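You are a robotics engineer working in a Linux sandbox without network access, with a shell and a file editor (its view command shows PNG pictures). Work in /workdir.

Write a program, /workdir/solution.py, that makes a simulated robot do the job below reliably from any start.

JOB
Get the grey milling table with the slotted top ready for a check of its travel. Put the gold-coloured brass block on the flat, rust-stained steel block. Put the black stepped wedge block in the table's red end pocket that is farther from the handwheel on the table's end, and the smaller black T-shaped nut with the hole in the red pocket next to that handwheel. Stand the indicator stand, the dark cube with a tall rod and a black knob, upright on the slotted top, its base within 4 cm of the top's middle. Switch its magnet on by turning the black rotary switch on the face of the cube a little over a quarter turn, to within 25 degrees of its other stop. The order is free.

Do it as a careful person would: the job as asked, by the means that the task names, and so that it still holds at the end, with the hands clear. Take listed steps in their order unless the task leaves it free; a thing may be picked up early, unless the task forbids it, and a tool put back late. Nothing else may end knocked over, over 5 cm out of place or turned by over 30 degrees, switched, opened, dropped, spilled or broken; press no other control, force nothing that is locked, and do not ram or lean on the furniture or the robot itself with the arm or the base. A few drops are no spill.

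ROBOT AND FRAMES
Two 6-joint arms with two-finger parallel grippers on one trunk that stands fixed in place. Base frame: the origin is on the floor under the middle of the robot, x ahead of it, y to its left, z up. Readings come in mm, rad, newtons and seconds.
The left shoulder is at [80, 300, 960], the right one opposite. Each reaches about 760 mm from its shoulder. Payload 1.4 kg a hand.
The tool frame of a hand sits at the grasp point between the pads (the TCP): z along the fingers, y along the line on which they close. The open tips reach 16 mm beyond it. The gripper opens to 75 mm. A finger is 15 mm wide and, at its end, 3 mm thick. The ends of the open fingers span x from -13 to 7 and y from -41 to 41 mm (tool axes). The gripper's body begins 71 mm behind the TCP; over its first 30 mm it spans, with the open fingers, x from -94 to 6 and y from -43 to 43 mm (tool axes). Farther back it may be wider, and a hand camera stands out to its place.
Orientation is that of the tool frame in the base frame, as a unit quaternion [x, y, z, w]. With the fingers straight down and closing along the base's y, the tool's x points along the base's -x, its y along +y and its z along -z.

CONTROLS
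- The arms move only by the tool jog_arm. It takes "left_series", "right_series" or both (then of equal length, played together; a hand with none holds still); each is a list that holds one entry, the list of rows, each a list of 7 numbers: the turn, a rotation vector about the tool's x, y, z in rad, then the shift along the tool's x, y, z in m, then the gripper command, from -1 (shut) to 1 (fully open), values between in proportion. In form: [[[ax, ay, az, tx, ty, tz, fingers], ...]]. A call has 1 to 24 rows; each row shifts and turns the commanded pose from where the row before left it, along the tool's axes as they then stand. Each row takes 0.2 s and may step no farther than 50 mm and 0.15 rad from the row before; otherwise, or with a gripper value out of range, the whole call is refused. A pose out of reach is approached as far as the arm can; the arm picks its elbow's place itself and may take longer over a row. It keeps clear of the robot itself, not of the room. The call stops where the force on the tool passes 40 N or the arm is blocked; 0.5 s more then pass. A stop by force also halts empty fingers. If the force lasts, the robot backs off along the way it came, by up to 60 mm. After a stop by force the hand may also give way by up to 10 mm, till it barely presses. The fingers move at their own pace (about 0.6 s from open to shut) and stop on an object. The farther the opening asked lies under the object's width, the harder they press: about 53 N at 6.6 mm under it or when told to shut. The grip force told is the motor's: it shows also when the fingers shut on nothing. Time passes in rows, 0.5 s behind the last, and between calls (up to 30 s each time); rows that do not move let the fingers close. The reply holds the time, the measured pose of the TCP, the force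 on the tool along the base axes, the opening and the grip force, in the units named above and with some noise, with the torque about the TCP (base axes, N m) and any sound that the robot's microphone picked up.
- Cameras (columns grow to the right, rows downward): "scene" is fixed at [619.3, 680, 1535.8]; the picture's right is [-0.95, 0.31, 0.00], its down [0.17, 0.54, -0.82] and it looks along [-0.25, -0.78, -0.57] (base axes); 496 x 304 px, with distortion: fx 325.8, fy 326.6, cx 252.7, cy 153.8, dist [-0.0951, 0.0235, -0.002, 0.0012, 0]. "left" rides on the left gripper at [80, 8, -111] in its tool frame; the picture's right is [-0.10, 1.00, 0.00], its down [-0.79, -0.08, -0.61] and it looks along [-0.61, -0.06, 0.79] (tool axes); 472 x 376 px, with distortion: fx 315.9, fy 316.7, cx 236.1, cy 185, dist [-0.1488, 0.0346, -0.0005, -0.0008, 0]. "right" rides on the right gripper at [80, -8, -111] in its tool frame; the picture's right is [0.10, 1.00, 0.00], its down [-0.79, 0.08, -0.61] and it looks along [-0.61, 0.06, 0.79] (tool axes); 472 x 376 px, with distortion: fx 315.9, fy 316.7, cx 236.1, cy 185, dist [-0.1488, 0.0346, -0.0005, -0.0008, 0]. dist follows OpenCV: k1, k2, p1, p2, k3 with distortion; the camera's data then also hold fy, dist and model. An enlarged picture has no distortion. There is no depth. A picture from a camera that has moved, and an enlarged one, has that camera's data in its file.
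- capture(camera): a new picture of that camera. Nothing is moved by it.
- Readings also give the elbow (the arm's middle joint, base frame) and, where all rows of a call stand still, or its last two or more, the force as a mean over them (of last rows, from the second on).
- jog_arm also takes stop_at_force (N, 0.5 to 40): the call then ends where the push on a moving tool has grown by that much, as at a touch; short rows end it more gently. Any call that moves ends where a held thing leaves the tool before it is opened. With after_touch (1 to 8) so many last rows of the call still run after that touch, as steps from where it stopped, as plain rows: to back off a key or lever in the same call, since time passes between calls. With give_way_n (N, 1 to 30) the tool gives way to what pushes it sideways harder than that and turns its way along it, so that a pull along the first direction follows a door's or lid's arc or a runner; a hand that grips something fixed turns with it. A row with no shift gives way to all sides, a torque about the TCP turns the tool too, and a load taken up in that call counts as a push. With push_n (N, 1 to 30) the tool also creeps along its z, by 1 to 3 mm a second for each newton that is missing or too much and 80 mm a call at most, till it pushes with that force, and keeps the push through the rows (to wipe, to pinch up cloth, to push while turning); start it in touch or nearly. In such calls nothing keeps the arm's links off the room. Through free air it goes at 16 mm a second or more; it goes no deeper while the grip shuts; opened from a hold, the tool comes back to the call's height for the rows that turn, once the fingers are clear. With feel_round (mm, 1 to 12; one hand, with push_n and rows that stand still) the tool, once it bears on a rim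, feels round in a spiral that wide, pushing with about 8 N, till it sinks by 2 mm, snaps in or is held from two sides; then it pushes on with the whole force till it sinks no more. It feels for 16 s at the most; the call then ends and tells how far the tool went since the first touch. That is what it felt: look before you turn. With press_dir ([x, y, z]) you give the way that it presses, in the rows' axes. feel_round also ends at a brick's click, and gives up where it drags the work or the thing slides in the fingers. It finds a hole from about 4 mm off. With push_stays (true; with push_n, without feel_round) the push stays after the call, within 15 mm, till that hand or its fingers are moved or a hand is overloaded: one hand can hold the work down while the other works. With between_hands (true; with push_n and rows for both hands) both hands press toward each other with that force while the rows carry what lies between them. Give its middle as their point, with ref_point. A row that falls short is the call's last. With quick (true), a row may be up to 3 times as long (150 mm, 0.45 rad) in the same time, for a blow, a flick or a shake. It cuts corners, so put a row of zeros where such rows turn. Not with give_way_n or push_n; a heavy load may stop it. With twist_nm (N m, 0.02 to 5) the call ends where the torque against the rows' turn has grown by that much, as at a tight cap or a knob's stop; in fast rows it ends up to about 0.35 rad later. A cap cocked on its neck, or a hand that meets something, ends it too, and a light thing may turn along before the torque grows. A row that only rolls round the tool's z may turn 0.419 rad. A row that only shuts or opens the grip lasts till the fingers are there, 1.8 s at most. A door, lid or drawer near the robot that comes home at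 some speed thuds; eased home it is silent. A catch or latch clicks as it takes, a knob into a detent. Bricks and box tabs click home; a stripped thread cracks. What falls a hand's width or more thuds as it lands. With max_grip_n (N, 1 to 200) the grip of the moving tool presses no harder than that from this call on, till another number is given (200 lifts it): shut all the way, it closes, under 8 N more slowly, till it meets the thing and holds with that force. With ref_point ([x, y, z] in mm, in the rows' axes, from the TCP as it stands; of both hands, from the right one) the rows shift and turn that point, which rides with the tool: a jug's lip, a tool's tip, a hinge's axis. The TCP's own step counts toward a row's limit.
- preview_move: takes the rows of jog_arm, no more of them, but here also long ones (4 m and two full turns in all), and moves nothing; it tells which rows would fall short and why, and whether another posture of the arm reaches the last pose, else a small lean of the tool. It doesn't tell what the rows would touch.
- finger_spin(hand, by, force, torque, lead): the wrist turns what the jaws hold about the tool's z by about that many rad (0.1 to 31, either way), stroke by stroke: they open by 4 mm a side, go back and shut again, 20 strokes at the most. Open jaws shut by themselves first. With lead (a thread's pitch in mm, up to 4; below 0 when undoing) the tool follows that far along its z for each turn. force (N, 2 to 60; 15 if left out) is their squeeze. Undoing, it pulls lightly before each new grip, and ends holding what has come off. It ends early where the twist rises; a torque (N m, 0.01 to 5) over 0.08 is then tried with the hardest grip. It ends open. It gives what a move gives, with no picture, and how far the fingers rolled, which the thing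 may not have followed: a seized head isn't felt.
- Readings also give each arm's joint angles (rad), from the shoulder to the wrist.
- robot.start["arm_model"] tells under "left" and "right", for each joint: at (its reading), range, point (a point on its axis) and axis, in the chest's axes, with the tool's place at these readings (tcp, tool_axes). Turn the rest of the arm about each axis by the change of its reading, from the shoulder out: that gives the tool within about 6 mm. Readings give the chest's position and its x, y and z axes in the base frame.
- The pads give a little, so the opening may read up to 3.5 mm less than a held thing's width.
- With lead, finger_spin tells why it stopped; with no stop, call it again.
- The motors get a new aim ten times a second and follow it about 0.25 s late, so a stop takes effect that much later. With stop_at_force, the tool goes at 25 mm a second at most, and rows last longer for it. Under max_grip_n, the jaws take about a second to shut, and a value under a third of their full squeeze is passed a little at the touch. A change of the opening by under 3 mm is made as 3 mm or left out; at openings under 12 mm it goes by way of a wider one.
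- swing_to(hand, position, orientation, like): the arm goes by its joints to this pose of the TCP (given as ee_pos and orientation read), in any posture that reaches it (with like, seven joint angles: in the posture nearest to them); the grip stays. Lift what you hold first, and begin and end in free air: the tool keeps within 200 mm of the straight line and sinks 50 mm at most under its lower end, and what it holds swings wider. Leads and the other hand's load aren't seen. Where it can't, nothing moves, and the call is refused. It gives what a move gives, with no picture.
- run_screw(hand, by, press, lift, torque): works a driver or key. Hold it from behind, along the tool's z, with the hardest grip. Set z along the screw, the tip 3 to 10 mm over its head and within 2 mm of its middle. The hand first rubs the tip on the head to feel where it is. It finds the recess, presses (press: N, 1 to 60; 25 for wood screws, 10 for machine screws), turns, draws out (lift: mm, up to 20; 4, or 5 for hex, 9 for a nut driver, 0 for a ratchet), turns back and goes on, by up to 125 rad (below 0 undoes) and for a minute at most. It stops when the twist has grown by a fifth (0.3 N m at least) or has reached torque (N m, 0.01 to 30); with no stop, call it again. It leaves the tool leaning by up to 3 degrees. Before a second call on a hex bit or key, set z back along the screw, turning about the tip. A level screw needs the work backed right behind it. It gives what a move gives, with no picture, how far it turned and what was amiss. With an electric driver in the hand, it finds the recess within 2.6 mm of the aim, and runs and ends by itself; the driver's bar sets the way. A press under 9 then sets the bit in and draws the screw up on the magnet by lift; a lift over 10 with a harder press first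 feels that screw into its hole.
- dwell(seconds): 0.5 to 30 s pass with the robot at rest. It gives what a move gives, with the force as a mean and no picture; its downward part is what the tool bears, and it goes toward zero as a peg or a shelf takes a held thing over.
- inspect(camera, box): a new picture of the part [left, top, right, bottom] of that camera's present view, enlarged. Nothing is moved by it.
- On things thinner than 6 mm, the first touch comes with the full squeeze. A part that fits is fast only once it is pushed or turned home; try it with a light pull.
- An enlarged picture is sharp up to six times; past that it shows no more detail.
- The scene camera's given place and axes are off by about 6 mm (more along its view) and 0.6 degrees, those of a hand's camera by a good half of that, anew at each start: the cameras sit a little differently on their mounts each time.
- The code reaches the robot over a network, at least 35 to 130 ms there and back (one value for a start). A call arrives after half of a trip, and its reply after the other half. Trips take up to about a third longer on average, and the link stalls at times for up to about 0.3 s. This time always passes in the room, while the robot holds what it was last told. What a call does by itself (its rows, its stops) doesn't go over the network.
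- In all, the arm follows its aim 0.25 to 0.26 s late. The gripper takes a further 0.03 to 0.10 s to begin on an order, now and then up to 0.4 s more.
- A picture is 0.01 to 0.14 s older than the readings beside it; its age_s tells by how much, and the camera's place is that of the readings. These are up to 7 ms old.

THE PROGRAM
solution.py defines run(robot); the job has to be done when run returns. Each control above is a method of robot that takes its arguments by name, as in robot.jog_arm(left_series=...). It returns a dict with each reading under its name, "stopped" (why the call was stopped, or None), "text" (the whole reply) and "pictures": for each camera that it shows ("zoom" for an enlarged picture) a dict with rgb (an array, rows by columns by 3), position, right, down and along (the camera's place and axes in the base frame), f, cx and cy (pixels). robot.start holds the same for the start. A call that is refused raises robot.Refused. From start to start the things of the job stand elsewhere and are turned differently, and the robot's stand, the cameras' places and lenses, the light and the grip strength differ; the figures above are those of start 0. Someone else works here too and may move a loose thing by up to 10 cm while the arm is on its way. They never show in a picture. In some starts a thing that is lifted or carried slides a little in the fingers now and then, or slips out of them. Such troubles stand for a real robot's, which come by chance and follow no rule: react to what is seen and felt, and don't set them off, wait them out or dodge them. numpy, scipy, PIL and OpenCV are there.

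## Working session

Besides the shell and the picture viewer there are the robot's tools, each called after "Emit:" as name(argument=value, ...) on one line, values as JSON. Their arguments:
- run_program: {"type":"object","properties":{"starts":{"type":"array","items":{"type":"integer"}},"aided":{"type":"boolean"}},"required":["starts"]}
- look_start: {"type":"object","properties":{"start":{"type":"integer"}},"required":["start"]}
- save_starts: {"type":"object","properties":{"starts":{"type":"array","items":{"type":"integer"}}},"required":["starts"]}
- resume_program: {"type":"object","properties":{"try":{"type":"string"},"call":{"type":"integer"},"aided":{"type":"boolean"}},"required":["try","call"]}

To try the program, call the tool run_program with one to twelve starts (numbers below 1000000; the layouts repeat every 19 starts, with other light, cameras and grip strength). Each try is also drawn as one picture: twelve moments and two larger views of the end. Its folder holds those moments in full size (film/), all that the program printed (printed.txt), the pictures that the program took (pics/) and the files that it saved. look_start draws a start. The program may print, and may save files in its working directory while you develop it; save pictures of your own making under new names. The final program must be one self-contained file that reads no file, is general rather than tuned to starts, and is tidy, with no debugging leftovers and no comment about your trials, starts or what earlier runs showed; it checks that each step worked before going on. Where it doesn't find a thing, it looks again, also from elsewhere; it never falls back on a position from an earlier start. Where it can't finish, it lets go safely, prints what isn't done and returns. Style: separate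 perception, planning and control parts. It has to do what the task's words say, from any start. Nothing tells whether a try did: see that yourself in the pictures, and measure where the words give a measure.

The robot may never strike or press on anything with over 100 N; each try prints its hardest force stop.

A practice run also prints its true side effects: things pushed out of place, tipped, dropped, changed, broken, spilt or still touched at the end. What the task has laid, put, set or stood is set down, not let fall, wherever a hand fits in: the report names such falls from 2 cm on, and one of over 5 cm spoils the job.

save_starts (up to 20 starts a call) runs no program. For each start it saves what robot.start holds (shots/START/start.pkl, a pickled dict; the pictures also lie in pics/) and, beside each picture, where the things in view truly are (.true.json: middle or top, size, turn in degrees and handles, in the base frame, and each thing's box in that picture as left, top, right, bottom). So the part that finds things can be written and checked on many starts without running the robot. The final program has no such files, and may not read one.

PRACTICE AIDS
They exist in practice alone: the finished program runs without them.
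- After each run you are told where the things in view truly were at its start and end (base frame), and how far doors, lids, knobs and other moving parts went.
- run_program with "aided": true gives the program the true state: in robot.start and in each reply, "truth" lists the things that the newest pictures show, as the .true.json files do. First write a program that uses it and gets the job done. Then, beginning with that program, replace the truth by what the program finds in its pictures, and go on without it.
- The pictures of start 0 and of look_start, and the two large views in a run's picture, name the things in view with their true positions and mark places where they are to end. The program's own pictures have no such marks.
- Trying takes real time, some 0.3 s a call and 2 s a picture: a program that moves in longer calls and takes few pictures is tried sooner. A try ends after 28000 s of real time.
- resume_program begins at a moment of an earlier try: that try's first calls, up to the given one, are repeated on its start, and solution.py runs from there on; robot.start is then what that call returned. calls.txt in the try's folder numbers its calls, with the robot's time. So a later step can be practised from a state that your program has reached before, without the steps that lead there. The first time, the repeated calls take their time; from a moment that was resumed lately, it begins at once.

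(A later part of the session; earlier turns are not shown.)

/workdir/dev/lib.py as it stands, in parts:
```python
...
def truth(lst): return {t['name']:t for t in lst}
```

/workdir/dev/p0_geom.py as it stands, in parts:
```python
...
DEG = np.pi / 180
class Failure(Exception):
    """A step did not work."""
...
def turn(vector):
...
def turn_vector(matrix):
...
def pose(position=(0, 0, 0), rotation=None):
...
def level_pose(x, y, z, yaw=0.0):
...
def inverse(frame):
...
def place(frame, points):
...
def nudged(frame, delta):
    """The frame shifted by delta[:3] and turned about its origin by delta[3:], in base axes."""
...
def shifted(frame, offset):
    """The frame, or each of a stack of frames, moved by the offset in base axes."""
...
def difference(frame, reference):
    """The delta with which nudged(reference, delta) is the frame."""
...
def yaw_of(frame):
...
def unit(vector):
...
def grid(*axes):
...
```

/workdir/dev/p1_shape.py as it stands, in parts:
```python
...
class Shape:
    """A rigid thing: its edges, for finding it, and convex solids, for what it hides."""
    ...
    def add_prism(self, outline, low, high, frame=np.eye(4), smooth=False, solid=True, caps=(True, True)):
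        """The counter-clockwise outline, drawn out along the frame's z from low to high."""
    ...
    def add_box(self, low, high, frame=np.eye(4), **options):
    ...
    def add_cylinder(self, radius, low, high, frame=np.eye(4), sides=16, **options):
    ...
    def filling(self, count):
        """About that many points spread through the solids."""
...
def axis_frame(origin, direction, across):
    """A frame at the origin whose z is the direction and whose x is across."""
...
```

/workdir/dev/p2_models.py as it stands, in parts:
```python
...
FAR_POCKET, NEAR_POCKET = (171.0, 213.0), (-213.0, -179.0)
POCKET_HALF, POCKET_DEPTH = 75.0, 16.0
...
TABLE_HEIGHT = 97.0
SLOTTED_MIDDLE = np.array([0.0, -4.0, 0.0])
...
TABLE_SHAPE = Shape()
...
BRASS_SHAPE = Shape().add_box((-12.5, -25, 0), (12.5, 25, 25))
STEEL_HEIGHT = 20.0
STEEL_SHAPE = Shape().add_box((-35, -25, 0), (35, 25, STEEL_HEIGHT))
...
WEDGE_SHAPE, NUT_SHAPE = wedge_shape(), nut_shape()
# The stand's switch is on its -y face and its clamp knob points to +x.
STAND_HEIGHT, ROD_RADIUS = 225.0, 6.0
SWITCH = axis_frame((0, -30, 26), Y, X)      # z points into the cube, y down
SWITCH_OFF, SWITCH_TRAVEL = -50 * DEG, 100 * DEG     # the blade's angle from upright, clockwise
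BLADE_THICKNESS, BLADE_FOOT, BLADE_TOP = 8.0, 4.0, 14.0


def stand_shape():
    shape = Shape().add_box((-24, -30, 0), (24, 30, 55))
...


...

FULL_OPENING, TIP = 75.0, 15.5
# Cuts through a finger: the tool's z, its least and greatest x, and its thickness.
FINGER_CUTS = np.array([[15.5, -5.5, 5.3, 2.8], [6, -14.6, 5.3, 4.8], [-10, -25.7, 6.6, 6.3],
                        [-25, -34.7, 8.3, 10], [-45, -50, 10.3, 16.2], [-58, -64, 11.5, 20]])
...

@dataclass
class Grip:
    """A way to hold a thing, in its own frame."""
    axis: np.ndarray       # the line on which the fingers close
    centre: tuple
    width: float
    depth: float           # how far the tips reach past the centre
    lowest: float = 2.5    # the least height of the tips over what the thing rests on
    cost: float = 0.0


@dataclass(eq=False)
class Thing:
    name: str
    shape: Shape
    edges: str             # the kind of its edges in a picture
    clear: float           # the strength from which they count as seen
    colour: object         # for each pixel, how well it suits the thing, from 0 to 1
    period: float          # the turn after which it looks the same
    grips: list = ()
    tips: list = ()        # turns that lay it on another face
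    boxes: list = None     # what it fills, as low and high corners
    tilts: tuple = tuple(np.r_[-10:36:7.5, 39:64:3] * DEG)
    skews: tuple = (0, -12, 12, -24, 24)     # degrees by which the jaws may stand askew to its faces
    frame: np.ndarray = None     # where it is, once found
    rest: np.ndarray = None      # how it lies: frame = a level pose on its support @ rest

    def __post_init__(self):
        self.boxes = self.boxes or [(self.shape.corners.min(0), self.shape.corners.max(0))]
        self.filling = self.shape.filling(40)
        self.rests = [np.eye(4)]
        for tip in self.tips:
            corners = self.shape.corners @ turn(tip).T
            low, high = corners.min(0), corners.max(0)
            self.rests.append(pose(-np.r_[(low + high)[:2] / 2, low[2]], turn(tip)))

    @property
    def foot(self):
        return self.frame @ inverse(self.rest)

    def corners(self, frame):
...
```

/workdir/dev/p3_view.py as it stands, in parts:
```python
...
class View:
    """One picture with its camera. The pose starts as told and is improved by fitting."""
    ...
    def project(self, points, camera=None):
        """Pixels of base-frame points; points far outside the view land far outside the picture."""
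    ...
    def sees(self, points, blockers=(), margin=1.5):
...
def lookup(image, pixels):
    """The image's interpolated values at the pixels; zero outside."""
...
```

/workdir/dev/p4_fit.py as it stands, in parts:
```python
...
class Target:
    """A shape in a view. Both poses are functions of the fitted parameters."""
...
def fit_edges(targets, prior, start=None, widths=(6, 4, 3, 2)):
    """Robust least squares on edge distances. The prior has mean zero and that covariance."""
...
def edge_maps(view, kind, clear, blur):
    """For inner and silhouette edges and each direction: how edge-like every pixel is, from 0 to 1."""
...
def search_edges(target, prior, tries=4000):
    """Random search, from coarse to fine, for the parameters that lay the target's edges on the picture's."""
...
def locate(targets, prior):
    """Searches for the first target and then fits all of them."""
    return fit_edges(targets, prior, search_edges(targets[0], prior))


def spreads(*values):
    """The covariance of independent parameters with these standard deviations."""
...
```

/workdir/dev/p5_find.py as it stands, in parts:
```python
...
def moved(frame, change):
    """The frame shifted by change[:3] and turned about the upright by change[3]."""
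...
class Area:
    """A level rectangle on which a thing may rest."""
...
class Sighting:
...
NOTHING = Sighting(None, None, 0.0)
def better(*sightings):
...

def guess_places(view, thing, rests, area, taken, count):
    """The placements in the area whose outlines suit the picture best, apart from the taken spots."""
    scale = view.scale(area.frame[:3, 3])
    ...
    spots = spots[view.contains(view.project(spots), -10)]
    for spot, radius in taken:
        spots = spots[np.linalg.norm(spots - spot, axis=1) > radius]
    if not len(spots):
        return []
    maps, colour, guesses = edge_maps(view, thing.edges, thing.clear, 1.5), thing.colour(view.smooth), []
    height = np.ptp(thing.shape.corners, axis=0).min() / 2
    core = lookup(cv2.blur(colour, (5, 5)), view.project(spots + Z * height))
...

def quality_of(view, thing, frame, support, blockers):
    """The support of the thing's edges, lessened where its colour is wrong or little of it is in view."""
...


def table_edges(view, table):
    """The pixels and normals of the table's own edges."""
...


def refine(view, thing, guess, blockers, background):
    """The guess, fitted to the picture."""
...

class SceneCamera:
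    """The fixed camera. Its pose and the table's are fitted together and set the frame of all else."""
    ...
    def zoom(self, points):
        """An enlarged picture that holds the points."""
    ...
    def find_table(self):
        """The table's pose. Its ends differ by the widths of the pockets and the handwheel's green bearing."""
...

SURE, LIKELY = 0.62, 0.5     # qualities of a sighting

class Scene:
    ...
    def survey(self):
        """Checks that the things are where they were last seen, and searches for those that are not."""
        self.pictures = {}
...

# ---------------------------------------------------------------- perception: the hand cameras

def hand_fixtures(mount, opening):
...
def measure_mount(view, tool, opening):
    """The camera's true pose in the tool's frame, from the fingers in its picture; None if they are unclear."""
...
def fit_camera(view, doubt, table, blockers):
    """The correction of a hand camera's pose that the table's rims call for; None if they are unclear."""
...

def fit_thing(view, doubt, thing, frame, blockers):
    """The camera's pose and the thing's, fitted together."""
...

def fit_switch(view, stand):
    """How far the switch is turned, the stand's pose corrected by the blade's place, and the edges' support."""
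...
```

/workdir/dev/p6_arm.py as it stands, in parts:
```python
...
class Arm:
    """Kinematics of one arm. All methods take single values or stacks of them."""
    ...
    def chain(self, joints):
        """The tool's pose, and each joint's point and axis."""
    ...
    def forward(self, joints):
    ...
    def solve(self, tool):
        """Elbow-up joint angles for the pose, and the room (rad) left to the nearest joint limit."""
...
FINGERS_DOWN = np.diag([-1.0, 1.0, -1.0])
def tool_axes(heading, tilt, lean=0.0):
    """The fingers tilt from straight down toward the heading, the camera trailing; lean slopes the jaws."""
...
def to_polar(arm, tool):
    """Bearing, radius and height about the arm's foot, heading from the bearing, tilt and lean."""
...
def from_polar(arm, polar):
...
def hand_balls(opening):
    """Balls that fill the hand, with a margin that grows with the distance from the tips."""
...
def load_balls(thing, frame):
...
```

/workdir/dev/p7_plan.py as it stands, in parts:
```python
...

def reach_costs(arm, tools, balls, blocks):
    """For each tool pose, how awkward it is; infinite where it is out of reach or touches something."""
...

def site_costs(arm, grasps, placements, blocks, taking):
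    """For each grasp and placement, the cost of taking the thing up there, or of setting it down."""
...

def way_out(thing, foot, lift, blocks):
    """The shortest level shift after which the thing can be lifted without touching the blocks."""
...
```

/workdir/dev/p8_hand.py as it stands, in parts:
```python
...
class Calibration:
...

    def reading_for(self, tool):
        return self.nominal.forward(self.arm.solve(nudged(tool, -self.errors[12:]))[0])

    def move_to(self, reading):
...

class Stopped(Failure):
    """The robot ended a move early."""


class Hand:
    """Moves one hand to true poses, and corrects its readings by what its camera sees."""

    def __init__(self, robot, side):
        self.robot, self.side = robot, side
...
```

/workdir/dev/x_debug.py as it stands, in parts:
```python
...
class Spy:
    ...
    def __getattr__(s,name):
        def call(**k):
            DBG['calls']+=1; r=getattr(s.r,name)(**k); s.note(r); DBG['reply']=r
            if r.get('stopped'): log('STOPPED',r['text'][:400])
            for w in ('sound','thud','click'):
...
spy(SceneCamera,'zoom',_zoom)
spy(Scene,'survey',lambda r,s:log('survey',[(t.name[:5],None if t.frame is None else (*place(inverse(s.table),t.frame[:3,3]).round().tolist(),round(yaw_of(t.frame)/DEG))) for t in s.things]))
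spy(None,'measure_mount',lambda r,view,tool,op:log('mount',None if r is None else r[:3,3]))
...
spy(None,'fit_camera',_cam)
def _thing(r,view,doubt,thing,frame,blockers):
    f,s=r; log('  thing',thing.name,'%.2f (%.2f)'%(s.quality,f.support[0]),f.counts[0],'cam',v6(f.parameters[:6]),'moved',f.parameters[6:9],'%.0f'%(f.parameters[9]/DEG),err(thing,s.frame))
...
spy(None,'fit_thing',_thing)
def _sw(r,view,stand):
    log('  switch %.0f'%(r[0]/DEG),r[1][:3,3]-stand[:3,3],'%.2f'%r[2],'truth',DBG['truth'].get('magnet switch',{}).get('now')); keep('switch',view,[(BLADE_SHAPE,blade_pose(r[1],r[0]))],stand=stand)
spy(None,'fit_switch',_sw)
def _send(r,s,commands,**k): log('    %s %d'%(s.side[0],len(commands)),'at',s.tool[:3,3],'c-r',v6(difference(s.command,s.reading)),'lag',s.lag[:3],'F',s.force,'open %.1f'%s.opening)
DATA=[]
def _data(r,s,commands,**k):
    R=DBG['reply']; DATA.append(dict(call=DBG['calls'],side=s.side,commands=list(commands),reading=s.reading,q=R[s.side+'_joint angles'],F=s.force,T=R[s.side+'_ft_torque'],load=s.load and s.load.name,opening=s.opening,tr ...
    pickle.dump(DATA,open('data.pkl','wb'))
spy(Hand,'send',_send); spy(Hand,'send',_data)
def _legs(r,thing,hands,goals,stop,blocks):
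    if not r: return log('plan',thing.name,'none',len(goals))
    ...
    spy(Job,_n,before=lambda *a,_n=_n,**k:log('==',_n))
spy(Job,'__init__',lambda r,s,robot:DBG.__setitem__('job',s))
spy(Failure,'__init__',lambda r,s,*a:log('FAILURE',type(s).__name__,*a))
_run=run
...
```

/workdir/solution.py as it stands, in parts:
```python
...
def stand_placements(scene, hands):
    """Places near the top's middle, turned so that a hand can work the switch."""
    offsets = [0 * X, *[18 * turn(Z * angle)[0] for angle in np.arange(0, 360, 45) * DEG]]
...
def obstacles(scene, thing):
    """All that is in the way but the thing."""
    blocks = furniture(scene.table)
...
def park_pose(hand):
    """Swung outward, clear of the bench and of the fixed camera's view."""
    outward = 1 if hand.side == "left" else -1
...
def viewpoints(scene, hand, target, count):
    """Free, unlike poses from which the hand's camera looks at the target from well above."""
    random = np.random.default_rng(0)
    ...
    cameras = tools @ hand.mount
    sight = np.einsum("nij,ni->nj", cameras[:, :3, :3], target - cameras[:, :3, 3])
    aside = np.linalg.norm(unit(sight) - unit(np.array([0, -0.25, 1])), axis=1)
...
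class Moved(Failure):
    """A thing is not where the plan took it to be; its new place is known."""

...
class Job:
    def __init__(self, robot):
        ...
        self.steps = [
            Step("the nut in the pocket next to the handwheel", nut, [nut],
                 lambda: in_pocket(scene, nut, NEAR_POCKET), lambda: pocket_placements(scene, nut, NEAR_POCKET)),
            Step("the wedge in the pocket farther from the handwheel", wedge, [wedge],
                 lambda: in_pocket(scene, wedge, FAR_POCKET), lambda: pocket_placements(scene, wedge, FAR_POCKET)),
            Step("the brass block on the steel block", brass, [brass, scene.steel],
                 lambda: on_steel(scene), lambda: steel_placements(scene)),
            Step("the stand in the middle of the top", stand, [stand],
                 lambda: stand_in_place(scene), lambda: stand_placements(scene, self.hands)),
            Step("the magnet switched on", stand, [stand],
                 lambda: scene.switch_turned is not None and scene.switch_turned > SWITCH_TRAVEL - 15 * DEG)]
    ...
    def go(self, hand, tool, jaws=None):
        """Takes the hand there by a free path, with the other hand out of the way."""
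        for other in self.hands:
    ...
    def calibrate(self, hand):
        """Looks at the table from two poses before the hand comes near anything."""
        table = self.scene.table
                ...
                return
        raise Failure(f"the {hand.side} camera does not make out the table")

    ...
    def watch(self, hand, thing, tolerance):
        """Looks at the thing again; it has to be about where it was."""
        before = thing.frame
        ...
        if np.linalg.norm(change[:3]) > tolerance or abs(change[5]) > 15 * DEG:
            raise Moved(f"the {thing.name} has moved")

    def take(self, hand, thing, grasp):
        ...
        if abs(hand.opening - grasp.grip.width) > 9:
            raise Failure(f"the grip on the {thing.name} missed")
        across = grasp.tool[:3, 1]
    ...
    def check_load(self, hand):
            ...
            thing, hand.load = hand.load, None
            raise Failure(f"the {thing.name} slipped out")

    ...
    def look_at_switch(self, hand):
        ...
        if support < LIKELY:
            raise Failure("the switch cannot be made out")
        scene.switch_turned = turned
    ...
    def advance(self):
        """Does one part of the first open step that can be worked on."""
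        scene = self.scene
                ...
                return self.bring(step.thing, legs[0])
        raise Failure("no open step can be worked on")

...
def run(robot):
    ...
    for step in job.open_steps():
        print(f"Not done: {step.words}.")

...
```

View /workdir/v/t.png

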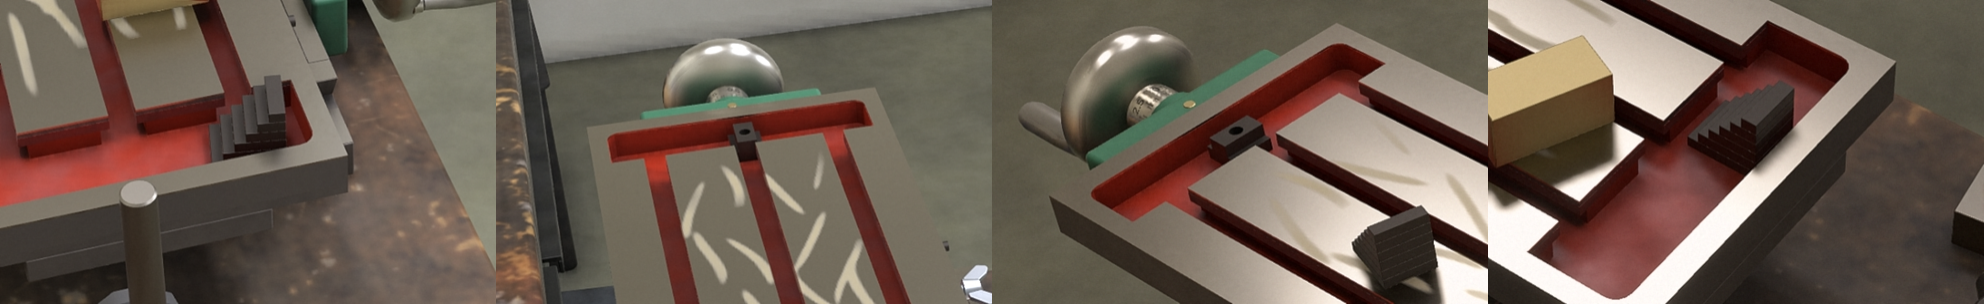

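```bash
cd /workdir/dev; python3 - <<'E'
s=open('p2_models.py').read()
a=s.index("def stand_shape():"); b=s.index("FULL_OPENING, TIP")
s=s[:a]+'''BLADE_OUTLINE = [(-2.5, -16), (2.5, -16), (4, 0), (2.5, 16), (-2.5, 16), (-4, 0)]
BLADE_SHAPE = Shape().add_prism(BLADE_OUTLINE, -BLADE_TOP, -BLADE_FOOT)


def blade_pose(stand, turned):
    return stand @ SWITCH @ level_pose(0, 0, 0, SWITCH_OFF + turned)


def stand_shape(turned):
    """The cube, the rod, its clamp with knob and eye, the side arm, and the switch turned that far."""
    shape = Shape().add_box((-23.5, -29, 1), (23.5, 29, 54.5))
    shape.add_cylinder(8.5, 54.5, 58, sides=6).add_cylinder(6, 58, 224.5, caps=(False, True))
    clamp = axis_frame((0, 2, 132.5), X, Y)
    shape.add_cylinder(10.5, 123, 142).add_cylinder(6.5, 10, 25.5, clamp, caps=(False, False))
    shape.add_cylinder(18, 25.5, 33, clamp).add_cylinder(6, -3, 3, axis_frame((-20, 2.5, 135), Y, X))
    shape.add_cylinder(4.5, 103.5, 137, pose((-11.5, 14.5, 0)), caps=(False, True))
    shape.add_box((-21, 10, 85.5), (16.5, 21, 103.5)).add_cylinder(15.5, -BLADE_FOOT, 0, SWITCH)
    return shape.add_prism(BLADE_OUTLINE, -BLADE_TOP, -BLADE_FOOT, blade_pose(np.eye(4), turned))


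'''+s[b:]
s=s.replace("STAND_HEIGHT, ROD_RADIUS = 225.0, 6.0\n","").replace("BLADE_THICKNESS, BLADE_FOOT, BLADE_TOP = 8.0, 4.0, 14.0\n\n\nBLADE_OUTLINE","BLADE_FOOT, BLADE_TOP = 4.0, 14.0\nBLADE_OUTLINE")
a=s.index("@dataclass\nclass Grip")
s=s[:a]+'''@dataclass
class Grip:
    """A way to hold a thing, in its own frame."""
    axis: np.ndarray       # the line on which the fingers close
    centre: tuple
    width: float
    depth: float           # how far the tips reach past the centre
    lowest: float = 2.5    # the least height of the tips over what the thing rests on
    cost: float = 0.0


@dataclass(eq=False)
class Thing:
    name: str
    shape: Shape
    colour: object             # for each pixel, how well it suits the thing, from 0 to 1
    period: float              # the turn after which it looks the same
    edges: str = "any"         # the kind of its edges in a picture
    clear: float = 0.03        # the strength from which they count as seen
    weight: float = 0.0        # N
    grips: list = ()
    tips: list = ()            # turns that lay it on another face
    boxes: list = None         # what it fills, as low and high corners; only the first may be touched
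    tilts: tuple = tuple(np.r_[-10:36:7.5, 39:64:3] * DEG)     # of the hand that holds it
    skews: tuple = (0, -12, 12, -24, 24)     # degrees by which the jaws may stand askew to its faces
    frame: np.ndarray = None   # where it is, once found
    rest: np.ndarray = None    # how it lies: frame = a level pose on its support @ rest

    def __post_init__(self):
        self.boxes = self.boxes or [(self.shape.corners.min(0), self.shape.corners.max(0))]
        self.filling = self.shape.filling(40)
        self.rests = [np.eye(4)]
        for tip in self.tips:
            corners = self.shape.corners @ turn(tip).T
            low, high = corners.min(0), corners.max(0)
            self.rests.append(pose(-np.r_[(low + high)[:2] / 2, low[2]], turn(tip)))

    @property
    def foot(self):
        return self.frame @ inverse(self.rest)

    def corners(self, frame):
        return place(frame, self.shape.corners)


def job_things():
    """The brass block, the steel block, the wedge, the nut and the stand."""
    quarter = np.pi / 2
    brass = Thing("brass block", BRASS_SHAPE, goldness, np.pi, weight=2.6, tips=[X * quarter], grips=[
        Grip(X, (0, 0, 12.5), 25, 7), Grip(Y, (0, 0, 12.5), 50, 7, cost=0.7), Grip(Z, (0, 0, 12.5), 25, 7),
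        Grip(X, (0, 0, 21), 25, 4, lowest=18, cost=3.0), *[Grip(X, (0, y, 15), 25, 7, cost=1.5) for y in (-10, 10)]])
    steel = Thing("steel block", STEEL_SHAPE, paleness, np.pi)
    wedge = Thing("wedge block", WEDGE_SHAPE, blackness, 2 * np.pi, "dark", weight=1.1,
                  tips=[X * quarter, -X * quarter, -Y * quarter], grips=[
        Grip(Y, (-6, 0, 15), 25, 6), Grip(Y, (-10, 0, 22), 25, 4, lowest=17.5, cost=1.5),
        Grip(X, (-7.5, 0, 18), 17, 3, lowest=16, cost=2.0), Grip(Z, (-12.5, 0, 15), 30, 5, cost=1.0)])
    nut = Thing("T-nut", NUT_SHAPE, blackness, np.pi, "dark", weight=0.3, tips=[X * np.pi, Y * quarter], grips=[
        Grip(Y, (0, 0, 11), 11.6, 3, lowest=8), Grip(X, (0, 0, 8), 22, 3, lowest=4),
        Grip(Y, (0, 0, 5), 18, 3, cost=1.0), Grip(Z, (0, 0, 7), 14, 5)])
    stand = Thing("indicator stand", stand_shape(0), blackness, 2 * np.pi, clear=0.012, weight=8.0,
                  tilts=tuple(np.arange(55, 96, 10) * DEG), skews=(0,),
                  grips=[Grip(turn(Z * yaw)[0], (0, 0, 185), 12, 16) for yaw in np.arange(0, 180, 10) * DEG],
                  boxes=[((-6, -6, 55), (6, 6, 225)), ((-24, -30, 0), (24, 30, 55)), ((-14, -44, 12), (14, -30, 40)),
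                         ((-26, -11, 72), (17, 21, 142)), ((10, -17, 114), (33, 21, 151))])
    return brass, steel, wedge, nut, stand
'''
open('p2_models.py','w').write(s)

s=open('p4_fit.py').read()
s=s.replace('''    """Searches for the first target and then fits all of them."""
    return fit_edges(targets, prior, search_edges(targets[0], prior))
''','''    """Fits the targets from where the first is expected and from where a search finds it; the better fit."""
    fits = [fit_edges(targets, prior, start) for start in (None, search_edges(targets[0], prior))]
    return max(fits, key=lambda fit: fit.support[0])
''')
open('p4_fit.py','w').write(s)

s=open('p5_find.py').read()
s=s.replace('''def guess_places(view, thing, rests, area, taken, count):
    """The placements in the area whose outlines suit the picture best, apart from the taken spots."""''','''def guess_places(scene, view, thing, rests, area, count):
    """The placements in the area whose outlines suit the picture best, apart from those of other things."""''')
s=s.replace('''    for spot, radius in taken:
        spots = spots[np.linalg.norm(spots - spot, axis=1) > radius]
''','''    for spot in [other.foot[:3, 3] for other in scene.others(thing)] + scene.decoys[thing]:
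        spots = spots[np.linalg.norm(spots - spot, axis=1) > 18]
''')
s=s.replace('''    maps, colour, guesses = edge_maps(view, thing.edges, thing.clear, 1.5), thing.colour(view.smooth), []
''','''    maps, guesses = edge_maps(view, thing.edges, thing.clear, 1.5), []
    colour = thing.colour(view.smooth * scene.tint(area.frame))
''')
a=s.index("def quality_of("); b=s.index("def table_edges(")
s=s[:a]+'''def sighting_of(scene, view, thing, frame, rest, support):
    """Its quality is the support of the edges, lessened where the colour is wrong or little is in view."""
    points = place(frame, thing.filling)
    seen = view.sees(points, scene.blockers(thing), -0.5)
    if not seen.any():
        return NOTHING
    colours = lookup(view.smooth, view.project(points[seen])) * scene.tint(frame @ inverse(rest))
    return Sighting(frame, rest, support * min(thing.colour(colours).mean() / 0.9, 1) * min(seen.mean() / 0.3, 1))


'''+s[b:]
a=s.index("def refine("); b=s.index("class SceneCamera")
s=s[:a]+'''def turned_round(sighting):
    frame = sighting.frame @ inverse(sighting.rest) @ level_pose(0, 0, 0, np.pi) @ sighting.rest
    return Sighting(frame, sighting.rest, 0.0)


def best_sighting(scene, view, thing, rests, area):
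    """The best of a few guesses, each fitted to the picture."""
    camera, background = view.pose, table_edges(view, scene.table)

    def refined(guess):
        target = Target(view, thing.shape, lambda change: moved(guess.frame, change), lambda _: camera,
                        thing.edges, thing.clear, scene.blockers(thing), background)
        fit = fit_edges([target], spreads(4, 4, 0.7, 8 * DEG), widths=(4, 3, 2))
        return sighting_of(scene, view, thing, target.frame(fit.parameters), guess.rest, fit.support[0])

    best = better(NOTHING, *map(refined, guess_places(scene, view, thing, rests, area, 5)))
    return better(best, refined(turned_round(best))) if best.quality and thing.period > np.pi else best


'''+s[b:]
a=s.index("SURE, LIKELY"); b=s.index("# ---------------------------------------------------------------- perception: the hand cameras")
s=s[:a]+'''SURE, LIKELY = 0.65, 0.55     # qualities of a sighting


class Scene:
    """What is known of the table and the things, and the search for them with the fixed camera."""

    def __init__(self, robot):
        self.camera = SceneCamera(robot)
        self.table = None
        self.brass, self.steel, self.wedge, self.nut, self.stand = job_things()
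        self.things = [self.stand, self.steel, self.brass, self.wedge, self.nut]
        self.decoys = {thing: [] for thing in self.things}     # spots where something else looks like it
        self.switch_turned = 0.0
        self.pictures = {}

    def others(self, thing):
        return [other for other in self.things if other is not thing and other.frame is not None]

    def blockers(self, thing):
        return [(TABLE_SHAPE, self.table), *[(other.shape, other.frame) for other in self.others(thing)]]

    def level(self, foot):
        """The height over the table's top."""
        return foot[2, 3] - self.table[2, 3]

    def sunken(self, foot):
        return abs(self.level(foot) + POCKET_DEPTH) < 7

    def tint(self, foot):
        """What takes away the red that a pocket casts on a thing."""
        return np.float32([0.7 if self.sunken(foot) else 1, 1, 1])

    def area(self, x, y, z, *half):
        return Area(self.table @ pose((x, y, z)), half)

    def areas(self, thing):
        """Where the thing may be: the likelier areas, and the rest."""
        top = [self.area(0, y, 0, 85, 75) for y in (-150, 0, 150)]
        pockets = [self.area(0, np.mean(pocket), -POCKET_DEPTH, 65, 12) for pocket in (FAR_POCKET, NEAR_POCKET)]
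        beside = [self.area(x, y, -TABLE_HEIGHT, 90, 90) for x, y in grid((-75, 105), (295, 475))]
        around = [self.area(x, y, -TABLE_HEIGHT, *half) for x, y, *half in (
            (-75, 655, 90, 90), (105, 655, 90, 90), (-115, 140, 40, 70), (-115, -140, 40, 70),
            (160, 100, 80, 105), (160, -110, 80, 105))]
        if thing is self.steel or thing is self.stand:
            return beside, top + around
        if self.steel.frame is not None:
            pockets.append(Area(self.steel.frame @ pose(Z * STEEL_HEIGHT), (30, 22)))
        return top + pockets, beside + around

    def picture_of(self, area):
        key = tuple(area.frame[:3, 3].round())
        if key not in self.pictures:
            on_bench = self.level(area.frame) < 5 - TABLE_HEIGHT
            self.pictures[key] = self.camera.zoom(area.corners(20, 150 if on_bench else 30))
        self.pictures[key].maps.clear()
        return self.pictures[key]

    def examine(self, thing, frame, rest):
        """A close look at the place where the thing seems to be."""
        foot = frame @ inverse(rest)
        view = self.camera.zoom(np.vstack([thing.corners(frame), Area(foot, (0, 0)).corners(45, 0)]))
        return best_sighting(self, view, thing, [rest], Area(foot, (8, 8)))

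    def search(self, thing, areas):
        """The best sighting in the areas; first of the thing upright, then of it tipped over."""
        best = NOTHING
        for rests in (thing.rests[:1], thing.rests[1:]):
            if best.quality < SURE and rests:
                sightings = [best_sighting(self, self.picture_of(area), thing, rests, area) for area in areas]
                for sighting in sorted(sightings, key=lambda sighting: -sighting.quality)[:2]:
                    if sighting.quality > max(0.35, best.quality - 0.15):
                        best = better(best, self.examine(thing, sighting.frame, sighting.rest))
        return best


'''+s[b:]
a=s.index("def fit_thing("); b=s.index("def fit_switch(")
s=s[:a]+'''def fit_thing(scene, view, doubt, thing, frame, spread):
    """The camera's pose and the thing's, fitted together; the thing is within about spread of the frame."""
    expected = view.pose
    target = Target(view, thing.shape, lambda change: moved(frame, change[6:]),
                    lambda change: nudged(expected, change[:6]), thing.edges, thing.clear, scene.blockers(thing))
    fit = locate([target], block_diag(doubt, spreads(spread, spread, 0.5, 1.5 * spread * DEG)))
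    view.pose = target.camera(fit.parameters)
    sighting = sighting_of(scene, view, thing, target.frame(fit.parameters), thing.rest, fit.support[0])
    view.pose = expected
    return fit, sighting


def find_again(scene, view, doubt, thing):
    """Like fit_thing; the thing is taken to have moved only where that suits the picture clearly better."""
    fit, sighting = fit_thing(scene, view, doubt, thing, thing.frame, 1.0)
    if sighting.quality < 0.8 or thing is scene.stand:
        nearby = best_sighting(scene, view, thing, [thing.rest], Area(thing.foot, (25, 25)))
        for frame in (thing.frame, nearby.frame)[:1 + (nearby.quality > LIKELY)]:
            other_fit, other = fit_thing(scene, view, doubt, thing, frame, 3.0)
            if other.quality > sighting.quality + 0.05:
                fit, sighting = other_fit, other
    return fit, sighting


def fit_load(view, thing, held, mount):
    """The pose in the tool's frame to which the held thing has slid; None if it is unclear or has not slid."""
    expected = view.pose
    target = Target(view, thing.shape, lambda change: nudged(held, np.array([change[0], 0, change[1], 0, change[2], 0])),
                    lambda _: mount, thing.edges, thing.clear)
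    fits = [fit_edges([target], spreads(0.7, 0.7, DEG)), locate([target], spreads(4, 4, 8 * DEG))]
    view.pose = expected
    return target.frame(fits[1].parameters) if fits[1].support[0] > max(LIKELY, fits[0].support[0] + 0.08) else None


'''+s[b:]
open('p5_find.py','w').write(s)

s=open('p7_plan.py').read()
a=s.index("@dataclass\nclass Grasp"); b=s.index("def reach_costs(")
s=s[:a]+'''@dataclass
class Grasp:
    tool: np.ndarray       # in the frame of the thing's foot, while it is held
    grip: Grip
    width: float
    opening: float         # of the jaws on their way to it
    cost: float = 0.0
    skew: float = 0.0      # by how much the closing jaws turn the thing

    @property
    def taking(self):
        """The tool before the jaws close."""
        return level_pose(0, 0, 0, self.skew) @ self.tool

    @property
    def release(self):
        return self.width + 4


@dataclass
class Site:
    """A place where a thing is taken up or set down."""
    foot: np.ndarray
    cost: float = 0.0
    lift: float = 25.0     # the height to which the thing is raised there


def grasps_of(thing, spare, skews=(0,)):
    """All ways to take the thing as it lies, with level jaws that open by spare more than it is wide."""
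    grasps, guarded = [], blocks_of(thing, thing.rest, 2.0)[1:]
    for grip in thing.grips:
        axis, centre = thing.rest[:3, :3] @ grip.axis, place(thing.rest, grip.centre)
        if abs(axis[2]) > 0.1 or grip.lowest > centre[2]:
            continue
        for side, tilt in grid((-1, 1), thing.tilts):
            rotation = tool_axes(np.arctan2(axis[1], axis[0]) + side * np.pi / 2, tilt)
            tool = pose(centre - rotation[:, 2] * (TIP - grip.depth), rotation)
            tips = place(tool, [(x, 0, TIP) for x in FINGER_CUTS[0, 1:3]])[:, 2].min()
            tool = shifted(tool, Z * max(grip.lowest - tips, 0))
            cost = grip.cost + ((tilt - thing.tilts[0]) / np.ptp(thing.tilts) * 2.5 - 1) ** 2
            if not guarded or gaps(tool[None], hand_balls(grip.width), guarded)[0] > 0:
                grasps += [Grasp(tool, grip, grip.width, min(grip.width + spare + 30 * abs(skew), FULL_OPENING),
                                 cost + 15 * abs(skew), skew) for skew in skews]
    return grasps


def approach(tool, lift):
    """The two poses by way of which the open hand comes to a grasp and leaves it: farther off, and just above."""
    above = shifted(tool, np.multiply.outer(lift - 19, Z))
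    return shifted(above, Z * 8 - tool[..., :3, 2] * 32), above


'''+s[b:]
a=s.index("def site_costs("); b=s.index("def way_out(")
s=s[:a]+'''def site_costs(arm, grasps, sites, blocks, taking):
    """For each grasp and site, the cost of taking the thing up there, or of setting it down."""
    tools = np.array([grasp.taking if taking else grasp.tool for grasp in grasps])
    tools, lifts = np.array([site.foot for site in sites]) @ tools[:, None], np.array([site.lift for site in sites])
    stages = (tools, 1.0), (shifted(tools, np.outer(lifts, Z)), 0.3), (approach(tools, lifts)[0], 0.3)
    openings = np.array([grasp.opening if taking else grasp.release for grasp in grasps])
    costs = np.zeros(tools.shape[:2]) + [0 if taking else site.cost for site in sites]
    for opening in set(openings):
        for stage, weight in stages:
            possible = np.isfinite(costs) & (openings == opening)[:, None]
            costs[possible] += weight * reach_costs(arm, stage[possible], hand_balls(opening), blocks)
    return costs


def vacant(thing, sites, blocks):
    """The sites at which the thing would touch none of the blocks."""
    feet = np.reshape([site.foot for site in sites], (-1, 4, 4))
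    return [site for site, gap in zip(sites, gaps(feet, load_balls(thing, thing.rest), blocks)) if gap > 3]


@dataclass
class Leg:
    """One hand takes the thing with one grasp and sets it down at the site."""
    hand: object
    grasp: Grasp
    site: Site
    cost: float


LEG_COST = 4.0


def plan_legs(thing, hands, origin, goals, stopovers, blocks, spare):
    """First legs of the ways to bring the thing to a goal in up to three legs, the best first."""
    def taking(hand, grasps, sites):
        return LEG_COST + np.c_[[grasp.cost for grasp in grasps]] + site_costs(hand.arm, grasps, sites, blocks, True)

    def setting(hand, grasps, sites):
        return site_costs(hand.arm, grasps, sites, blocks, False)

    def legs_to(sites, remaining):
        for hand in hands:
            costs = taking(hand, first, [origin])[:, 0]
            usable = [index for index in np.argsort(costs)[:60] if np.isfinite(costs[index])]
            if usable:
                totals = costs[usable, None] + setting(hand, [first[i] for i in usable], sites) + remaining
                yield from (Leg(hand, first[i], sites[row.argmin()], row.min()) for i, row in zip(usable, totals))

    if not goals:
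        return []
    first, later = grasps_of(thing, spare, np.multiply(thing.skews, DEG)), grasps_of(thing, spare)
    legs = list(legs_to(goals, 0))
    if stopovers and legs and min(leg.cost for leg in legs) > 2.5 * LEG_COST:
        retaking = np.array([taking(hand, later, stopovers) for hand in hands])
        stopping = np.array([setting(hand, later, stopovers) for hand in hands])
        ending = np.array([setting(hand, later, goals).min(1) for hand in hands])
        remaining = np.full(len(stopovers), np.inf)
        for _ in range(2):
            remaining = (retaking + np.minimum(ending, (stopping + remaining).min(2))[..., None]).min((0, 1))
        legs += legs_to(stopovers, remaining)
    return sorted([leg for leg in legs if np.isfinite(leg.cost)], key=lambda leg: leg.cost)


'''+s[b:]
open('p7_plan.py','w').write(s)

s=open('p8_hand.py').read()
s=s.replace('''    def reading_for(self, tool):
        return self.nominal.forward(self.arm.solve(nudged(tool, -self.errors[12:]))[0])
''','''    def joints_for(self, tool):
        """The joint readings at which the tool truly has that pose."""
        return self.arm.solve(nudged(tool, -self.errors[12:]))[0]
''')
a=s.index("class Hand:")
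s=s[:a]+'''# The joints are soft: each trails its command by its friction, and gives way to weight.
PLAY = np.array([0.25, 0.7, 0.65, 0.55, 0.38, 0.33]) * DEG
DROOP = np.array([0, -0.2, 0.35, -0.3, 0, 0]) * DEG
STIFFNESS = np.array([100, 100, 100, 12, 12, 12]) * 1000.0     # N mm a radian


class Hand:
    """Moves one hand to true poses, and corrects its readings by what its camera sees."""

    def __init__(self, robot, side):
        self.robot, self.side = robot, side
        self.nominal = Arm(robot.start, side)
        self.calibration = Calibration(self.nominal)
        self.take_readings(robot.start)
        self.rest_here()
        self.jaws = self.opening
        self.mount = inverse(self.reading) @ View(robot.start["pictures"][side]).told
        self.mount_measured = False
        self.load, self.grasp = None, None
        self.borne = 0.0       # the share of the load's weight that the commands allow for
        self.way_back = []     # the poses by which the hand gets clear of its work

    @property
    def arm(self):
        return self.calibration.arm

    @property
    def tool(self):
        return self.calibration.true_pose(self.reading)

    @property
    def aim(self):
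        return self.calibration.true_pose(self.nominal.forward(self.posture))

    @property
    def held(self):
        """The load's pose in the tool's frame."""
        return inverse(self.grasp.tool) @ self.load.rest

    def take_readings(self, reply):
        rotation = Rotation.from_quat(reply[f"{self.side}_orientation"]).as_matrix()
        self.reading = pose(reply[f"{self.side}_ee_pos"], rotation)
        self.joints = self.nominal.solve(self.reading)[0]
        self.opening = reply[f"{self.side}_opening"]

    def rest_here(self):
        self.command, self.posture = self.reading, self.joints
        self.sense, self.trim = np.zeros((2, 6))     # each joint's last direction, and its learnt lead

    def send(self, commands, **options):
        rows, fingers = [], float(np.clip(2 * self.jaws / FULL_OPENING - 1, -1, 1))
        for command in commands:
            change = difference(command, self.command)
            count = int(max(np.linalg.norm(change[:3]) / 45, np.linalg.norm(change[3:]) / 0.14)) + 1
            for _ in range(count):
                step = inverse(self.command) @ nudged(self.command, change / count)
                rows.append([*turn_vector(step).tolist(), *(step[:3, 3] / 1000).tolist(), fingers])
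                self.command = nudged(self.command, change / count)
        for first in range(0, len(rows), 24):
            reply = self.robot.jog_arm(**{f"{self.side}_series": [rows[first:first + 24]]}, **options)
            self.take_readings(reply)
            if reply["stopped"]:
                self.rest_here()
                raise Stopped(f"the {self.side} hand {reply['stopped']}")

    def sag(self):
        """By how much each joint's command has to lead for the weight of the load."""
        if not self.load:
            return np.zeros(6)
        tool, points, axes = self.nominal.chain(self.posture)
        levers = place(tool @ self.held, self.load.filling.mean(0)) - points
        return (axes * np.cross(levers, Z)).sum(1) * self.borne * self.load.weight / STIFFNESS

    def follow(self, tools, borne=None, **options):
        """Moves through the poses; on the way it takes over the load's weight, or gives it up, as borne says."""
        commands = []
        for tool, share in zip(tools, np.linspace(self.borne, self.borne if borne is None else borne, len(tools) + 1)[1:]):
            posture = self.calibration.joints_for(tool)
            self.sense = np.clip(self.sense + (posture - self.posture) / (0.15 * DEG), -1, 1)
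            self.posture, self.borne = posture, share
            commands.append(self.nominal.forward(posture + DROOP + PLAY * self.sense + self.trim + self.sag()))
        self.send(commands, **options)

    def line(self, tool, stride=10.0, **options):
        self.follow(straight_line(self.aim, tool, stride), **options)

    def travel(self, waypoints, stride):
        self.trim = self.trim / 2
        self.follow(from_polar(self.arm, paced(waypoints, [480, 1, 1, 260, 260, 260], stride)))

    def settle(self, tool, tolerance=1.5):
        """Leads the commands, within a gentle limit, until the tool is truly there."""
        for _ in range(3):
            if np.linalg.norm(difference(tool, self.tool) * np.repeat([1, 50], 3)) < tolerance:
                return
            short, limit = self.posture - self.joints, 1.5 * PLAY + 0.5 * np.abs(self.sag())
            self.trim = np.clip(self.trim + short * np.where(short * self.sense > 0, 0.8, 0.4), -limit, limit)
            self.posture = self.joints
            self.follow([tool])

    def set_jaws(self, opening):
        self.jaws = opening
        self.send([self.command])

    def withdraw(self):
        way, self.way_back = self.way_back, []
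        if way:
            self.follow([step for start, goal in zip([self.aim, *way], way) for step in straight_line(start, goal, 10)],
                        borne=1.0 if self.load else 0.0)

    def balls(self):
        balls = hand_balls(self.opening)
        return np.vstack([balls, load_balls(self.load, self.held)]) if self.load else balls

    def picture(self):
        """The camera's view, at the pose that the calibration expects."""
        view = View(self.robot.capture(camera=self.side)["pictures"][self.side])
        if not self.mount_measured and not self.load:
            mount = measure_mount(view, self.reading, self.opening)
            self.mount, self.mount_measured = self.mount if mount is None else mount, mount is not None
        self.calibration.move_to(self.reading)
        view.pose, view.fixtures = self.tool @ self.mount, hand_fixtures(self.mount, self.opening)
        if self.load:
            held = fit_load(view, self.load, self.held, self.mount)
            if held is not None:
                self.grasp.tool = self.load.rest @ inverse(held)
            view.fixtures.append((self.load.shape, inverse(self.mount) @ self.held))
        return view

    def doubt(self):
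        return self.calibration.doubt(self.reading, self.mount)

    def learn(self, view, fit):
        self.calibration.learn(self.reading, self.mount, fit)
        view.pose = self.tool @ self.mount

    def look(self, scene):
        """Takes a picture and corrects the calibration by the table; tells whether the table showed."""
        view = self.picture()
        fit = fit_camera(view, self.doubt(), scene.table, scene.blockers(None)[1:])
        if fit:
            self.learn(view, fit)
        return view, fit is not None

    def look_at(self, scene, thing):
        """Takes a picture and brings the thing's pose up to date from it."""
        view, _ = self.look(scene)
        fit, sighting = find_again(scene, view, self.doubt(), thing)
        if sighting.quality < LIKELY:
            raise Missing(thing)
        self.learn(view, fit)
        thing.frame = sighting.frame
        return view
'''
s=s.replace('''class Stopped(Failure):
    """The robot ended a move early."""
''','''class Stopped(Failure):
    """The robot ended a move early."""


class Missing(Failure):
    def __init__(self, thing):
        super().__init__(f"the {thing.name} is not where it was")
''')
open('p8_hand.py','w').write(s)
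E
cat > p9_job.py <<'E'


# ---------------------------------------------------------------- planning: where things go

POCKET_LIFT = POCKET_DEPTH + 20


def site_of(scene, thing):
    return Site(thing.foot, lift=POCKET_LIFT if scene.sunken(thing.foot) else Site.lift)


def in_pocket(scene, thing, pocket):
    x, y, _ = place(inverse(scene.table), thing.foot[:3, 3])
    return abs(x) < POCKET_HALF - 5 and pocket[0] + 6 < y < pocket[1] - 6 and scene.sunken(thing.foot)


def pocket_sites(scene, thing, pocket):
    sites = []
    for x, yaw, aslant in grid((0, -25, 25, -48, 48), (0, 90, 180, 270), (0, -10, 10, -20, 20)):
        foot = level_pose(x, np.mean(pocket), -POCKET_DEPTH, (yaw + aslant) * DEG)
        slack = np.ptp(pocket) - np.ptp(thing.corners(foot @ thing.rest)[:, 1])
        if slack > 4:
            sites.append(Site(scene.table @ foot, abs(x) / 80 + 12 / slack, POCKET_LIFT))
    return sites


def on_steel(scene, foot):
    x, y, z = place(inverse(scene.steel.frame), foot[:3, 3])
    return abs(x) < 20 and abs(y) < 13 and abs(z - STEEL_HEIGHT) < 5


def steel_sites(scene):
    sites = []
    for yaw in np.arange(0, 360, 15) * DEG:
        foot = level_pose(0, 0, STEEL_HEIGHT, yaw)
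        overhang = (np.abs(scene.brass.corners(foot @ scene.brass.rest)[:, :2]) - (35, 25)).max()
        sites.append(Site(scene.steel.frame @ foot, max(overhang + 6, 0) / 6))
    return sites


def stand_in_place(scene):
    offset = place(inverse(scene.table), scene.stand.foot[:3, 3]) - SLOTTED_MIDDLE
    return np.hypot(*offset[:2]) < (38 if scene.switch_turned > 30 * DEG else 30) and abs(offset[2]) < 5


def stand_sites(scene, hands):
    """Places near the top's middle, turned so that a hand can work the switch."""
    offsets = [0 * X, *[18 * turn(Z * angle)[0] for angle in np.arange(0, 360, 45) * DEG]]
    feet = np.array([scene.table @ level_pose(*SLOTTED_MIDDLE + offset, yaw)
                     for offset in offsets for yaw in np.arange(0, 360, 10) * DEG])
    blocks = obstacles(scene, scene.stand)
    costs = np.min([switch_costs(hand.arm, feet, blocks).min(1) for hand in hands], 0).reshape(len(offsets), -1)
    costs = np.max([np.roll(costs, step, 1) for step in (-1, 0, 1)], 0).ravel()
    costs += np.linalg.norm(place(inverse(scene.table), feet[:, :3, 3]) - SLOTTED_MIDDLE, axis=1) / 25
    return [Site(foot, cost) for foot, cost in zip(feet, costs) if np.isfinite(cost)]


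def stopovers(scene, thing):
    """Free places on the top where a thing can be set down to be taken anew."""
    across = (0,) if thing is scene.stand else (-25.5, 25.5)
    sites = [Site(scene.table @ level_pose(x, y, 0, yaw), 1.0)
             for x, y, yaw in grid(across, np.arange(-130, 131, 65), np.arange(0, 360, 20) * DEG)]
    return vacant(thing, sites, loose_blocks(scene, thing))


def loose_blocks(scene, *spared):
    return [block for other in scene.others(None) if other not in spared
            for block in blocks_of(other, other.frame, 6.0 if other is scene.stand else 2.0)]


def obstacles(scene, thing):
    """All that is in the way but the thing."""
    return furniture(scene.table) + loose_blocks(scene, thing)


def travel_obstacles(scene, load):
    """The obstacles, the cluttered parts of the bench, and the places where things not yet found may be."""
    boxes = [((-150, 600, -100), (900, 1200, -20)), ((190, -300, -100), (900, 1200, 60))]
    for thing in scene.things:
        if thing.frame is None and thing is not load:
            boxes.append(((-150, 215, -100), (190, 600, 130)) if thing is scene.stand else
                         ((-150, 225, -100), (190, 600, -75)) if thing is scene.steel else
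                         ((-85, -225, 0), (85, 225, 30)))
    return obstacles(scene, load) + [Block(scene.table, *box) for box in boxes]


def park_pose(hand):
    """Swung outward, clear of the bench and of the fixed camera's view."""
    outward = 1 if hand.side == "left" else -1
    return from_polar(hand.arm, (outward * 55 * DEG, 225, hand.nominal.base[2] + 130, 0, 25 * DEG, 0))


def viewpoints(scene, hand, target, count):
    """Free, unlike poses from which the hand's camera looks at the target from well above."""
    random = np.random.default_rng(0)
    polar = to_polar(hand.arm, pose(target, FINGERS_DOWN)) * [1, 1, 1, 0, 0, 0]
    polar = polar + random.uniform((-0.6, -260, 0, -0.7, 0, 0), (0.6, -20, 0, 0.7, 0.9, 0), (3000, 6))
    polar[:, 2] = max(scene.table[2, 3], target[2]) + random.uniform(60, 150, len(polar))
    tools = from_polar(hand.arm, polar)
    cameras = tools @ hand.mount
    sight = np.einsum("nij,ni->nj", cameras[:, :3, :3], target - cameras[:, :3, 3])
    aside = np.linalg.norm(unit(sight) - unit(np.array([0, -0.25, 1])), axis=1)
    costs = 8 * aside + np.linalg.norm(sight, axis=1) / 150 + 2 * polar[:, 4]
    joints, room = hand.arm.solve(tools)
    usable = np.flatnonzero((room > 0.2) & (aside < 0.4))
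    usable = usable[clearance(hand.arm, joints[usable], hand_balls(FULL_OPENING), travel_obstacles(scene, None)) > 30]
    chosen = []
    for index in usable[np.argsort(costs[usable])]:
        if len(chosen) < count and all(np.linalg.norm(joints[index] - joints[other]) > 0.5 for other in chosen):
            chosen.append(index)
    return tools[chosen]


def lifting_way(scene, thing, origin):
    """The poses of the thing's foot by which it is lifted, first out from under what overhangs it."""
    rise = origin.lift + TABLE_HEIGHT * (thing is scene.stand and scene.level(origin.foot) < -50)
    shift = way_out(thing, origin.foot, rise, obstacles(scene, thing))
    sliding = [shifted(origin.foot, Z * 2), shifted(origin.foot, Z * 2 + shift)] if shift.any() else []
    return [*sliding, shifted(origin.foot, shift + Z * origin.lift)]


def has_paths(scene, thing, origin, leg):
    """Whether there are free paths to the grasp and on to the site."""
    hand, grasp = leg.hand, leg.grasp
    loaded = np.vstack([hand_balls(grasp.width), load_balls(thing, inverse(grasp.tool) @ thing.rest)])
    try:
        plan_path(hand.arm, hand.aim, approach(origin.foot @ grasp.taking, origin.lift)[0], hand_balls(grasp.opening),
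                  travel_obstacles(scene, None), False)
        plan_path(hand.arm, lifting_way(scene, thing, origin)[-1] @ grasp.tool,
                  shifted(leg.site.foot, Z * leg.site.lift) @ grasp.tool, loaded, travel_obstacles(scene, thing), True)
    except Failure:
        return False
    return True


def next_leg(scene, hands, thing, goals, spare):
    origin = site_of(scene, thing)
    goals = vacant(thing, goals, loose_blocks(scene, thing, scene.steel))
    legs = plan_legs(thing, hands, origin, goals, stopovers(scene, thing), obstacles(scene, thing), spare)
    return next((leg for leg in legs[:3] + legs[3:30:3] if has_paths(scene, thing, origin, leg)), None)


# ---------------------------------------------------------------- control: moving, looking and searching

class Moved(Failure):
    """A thing is not where the plan took it to be; its new place is known."""


class Worker:
    """The robot's skills: free moves, looks, taking, setting down and turning the switch."""

    def __init__(self, robot):
        self.scene = Scene(robot)
        self.hands = [Hand(robot, side) for side in ("left", "right")]
        self.parked, self.calibrated = set(), set()

    def route(self, hand, tool, jaws):
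        hand.withdraw()
        balls = hand.balls() if jaws is None else np.vstack([hand.balls(), hand_balls(jaws)])
        waypoints = plan_path(hand.arm, hand.aim, tool, balls, travel_obstacles(self.scene, hand.load), bool(hand.load))
        hand.jaws = hand.jaws if jaws is None else jaws
        hand.travel(waypoints, 16 if hand.load is self.scene.stand else 22 if hand.load else 30)

    def park(self, hand):
        if hand not in self.parked:
            self.route(hand, park_pose(hand), FULL_OPENING)
            self.parked.add(hand)

    def go(self, hand, tool, jaws=None):
        """Takes the hand there by a free path, with the other hand out of the way."""
        for other in self.hands:
            if other is not hand:
                self.park(other)
        self.parked.discard(hand)
        self.route(hand, tool, jaws)

    def leave_start(self):
        """Both hands go up and back, and then aside; nothing is known of the bench yet."""
        for hand in self.hands:
            start, parked = to_polar(hand.arm, hand.aim), to_polar(hand.arm, park_pose(hand))
            raised = np.array([start[0], start[1] - 25, max(start[2], parked[2] - 60), 0, 15 * DEG, 0])
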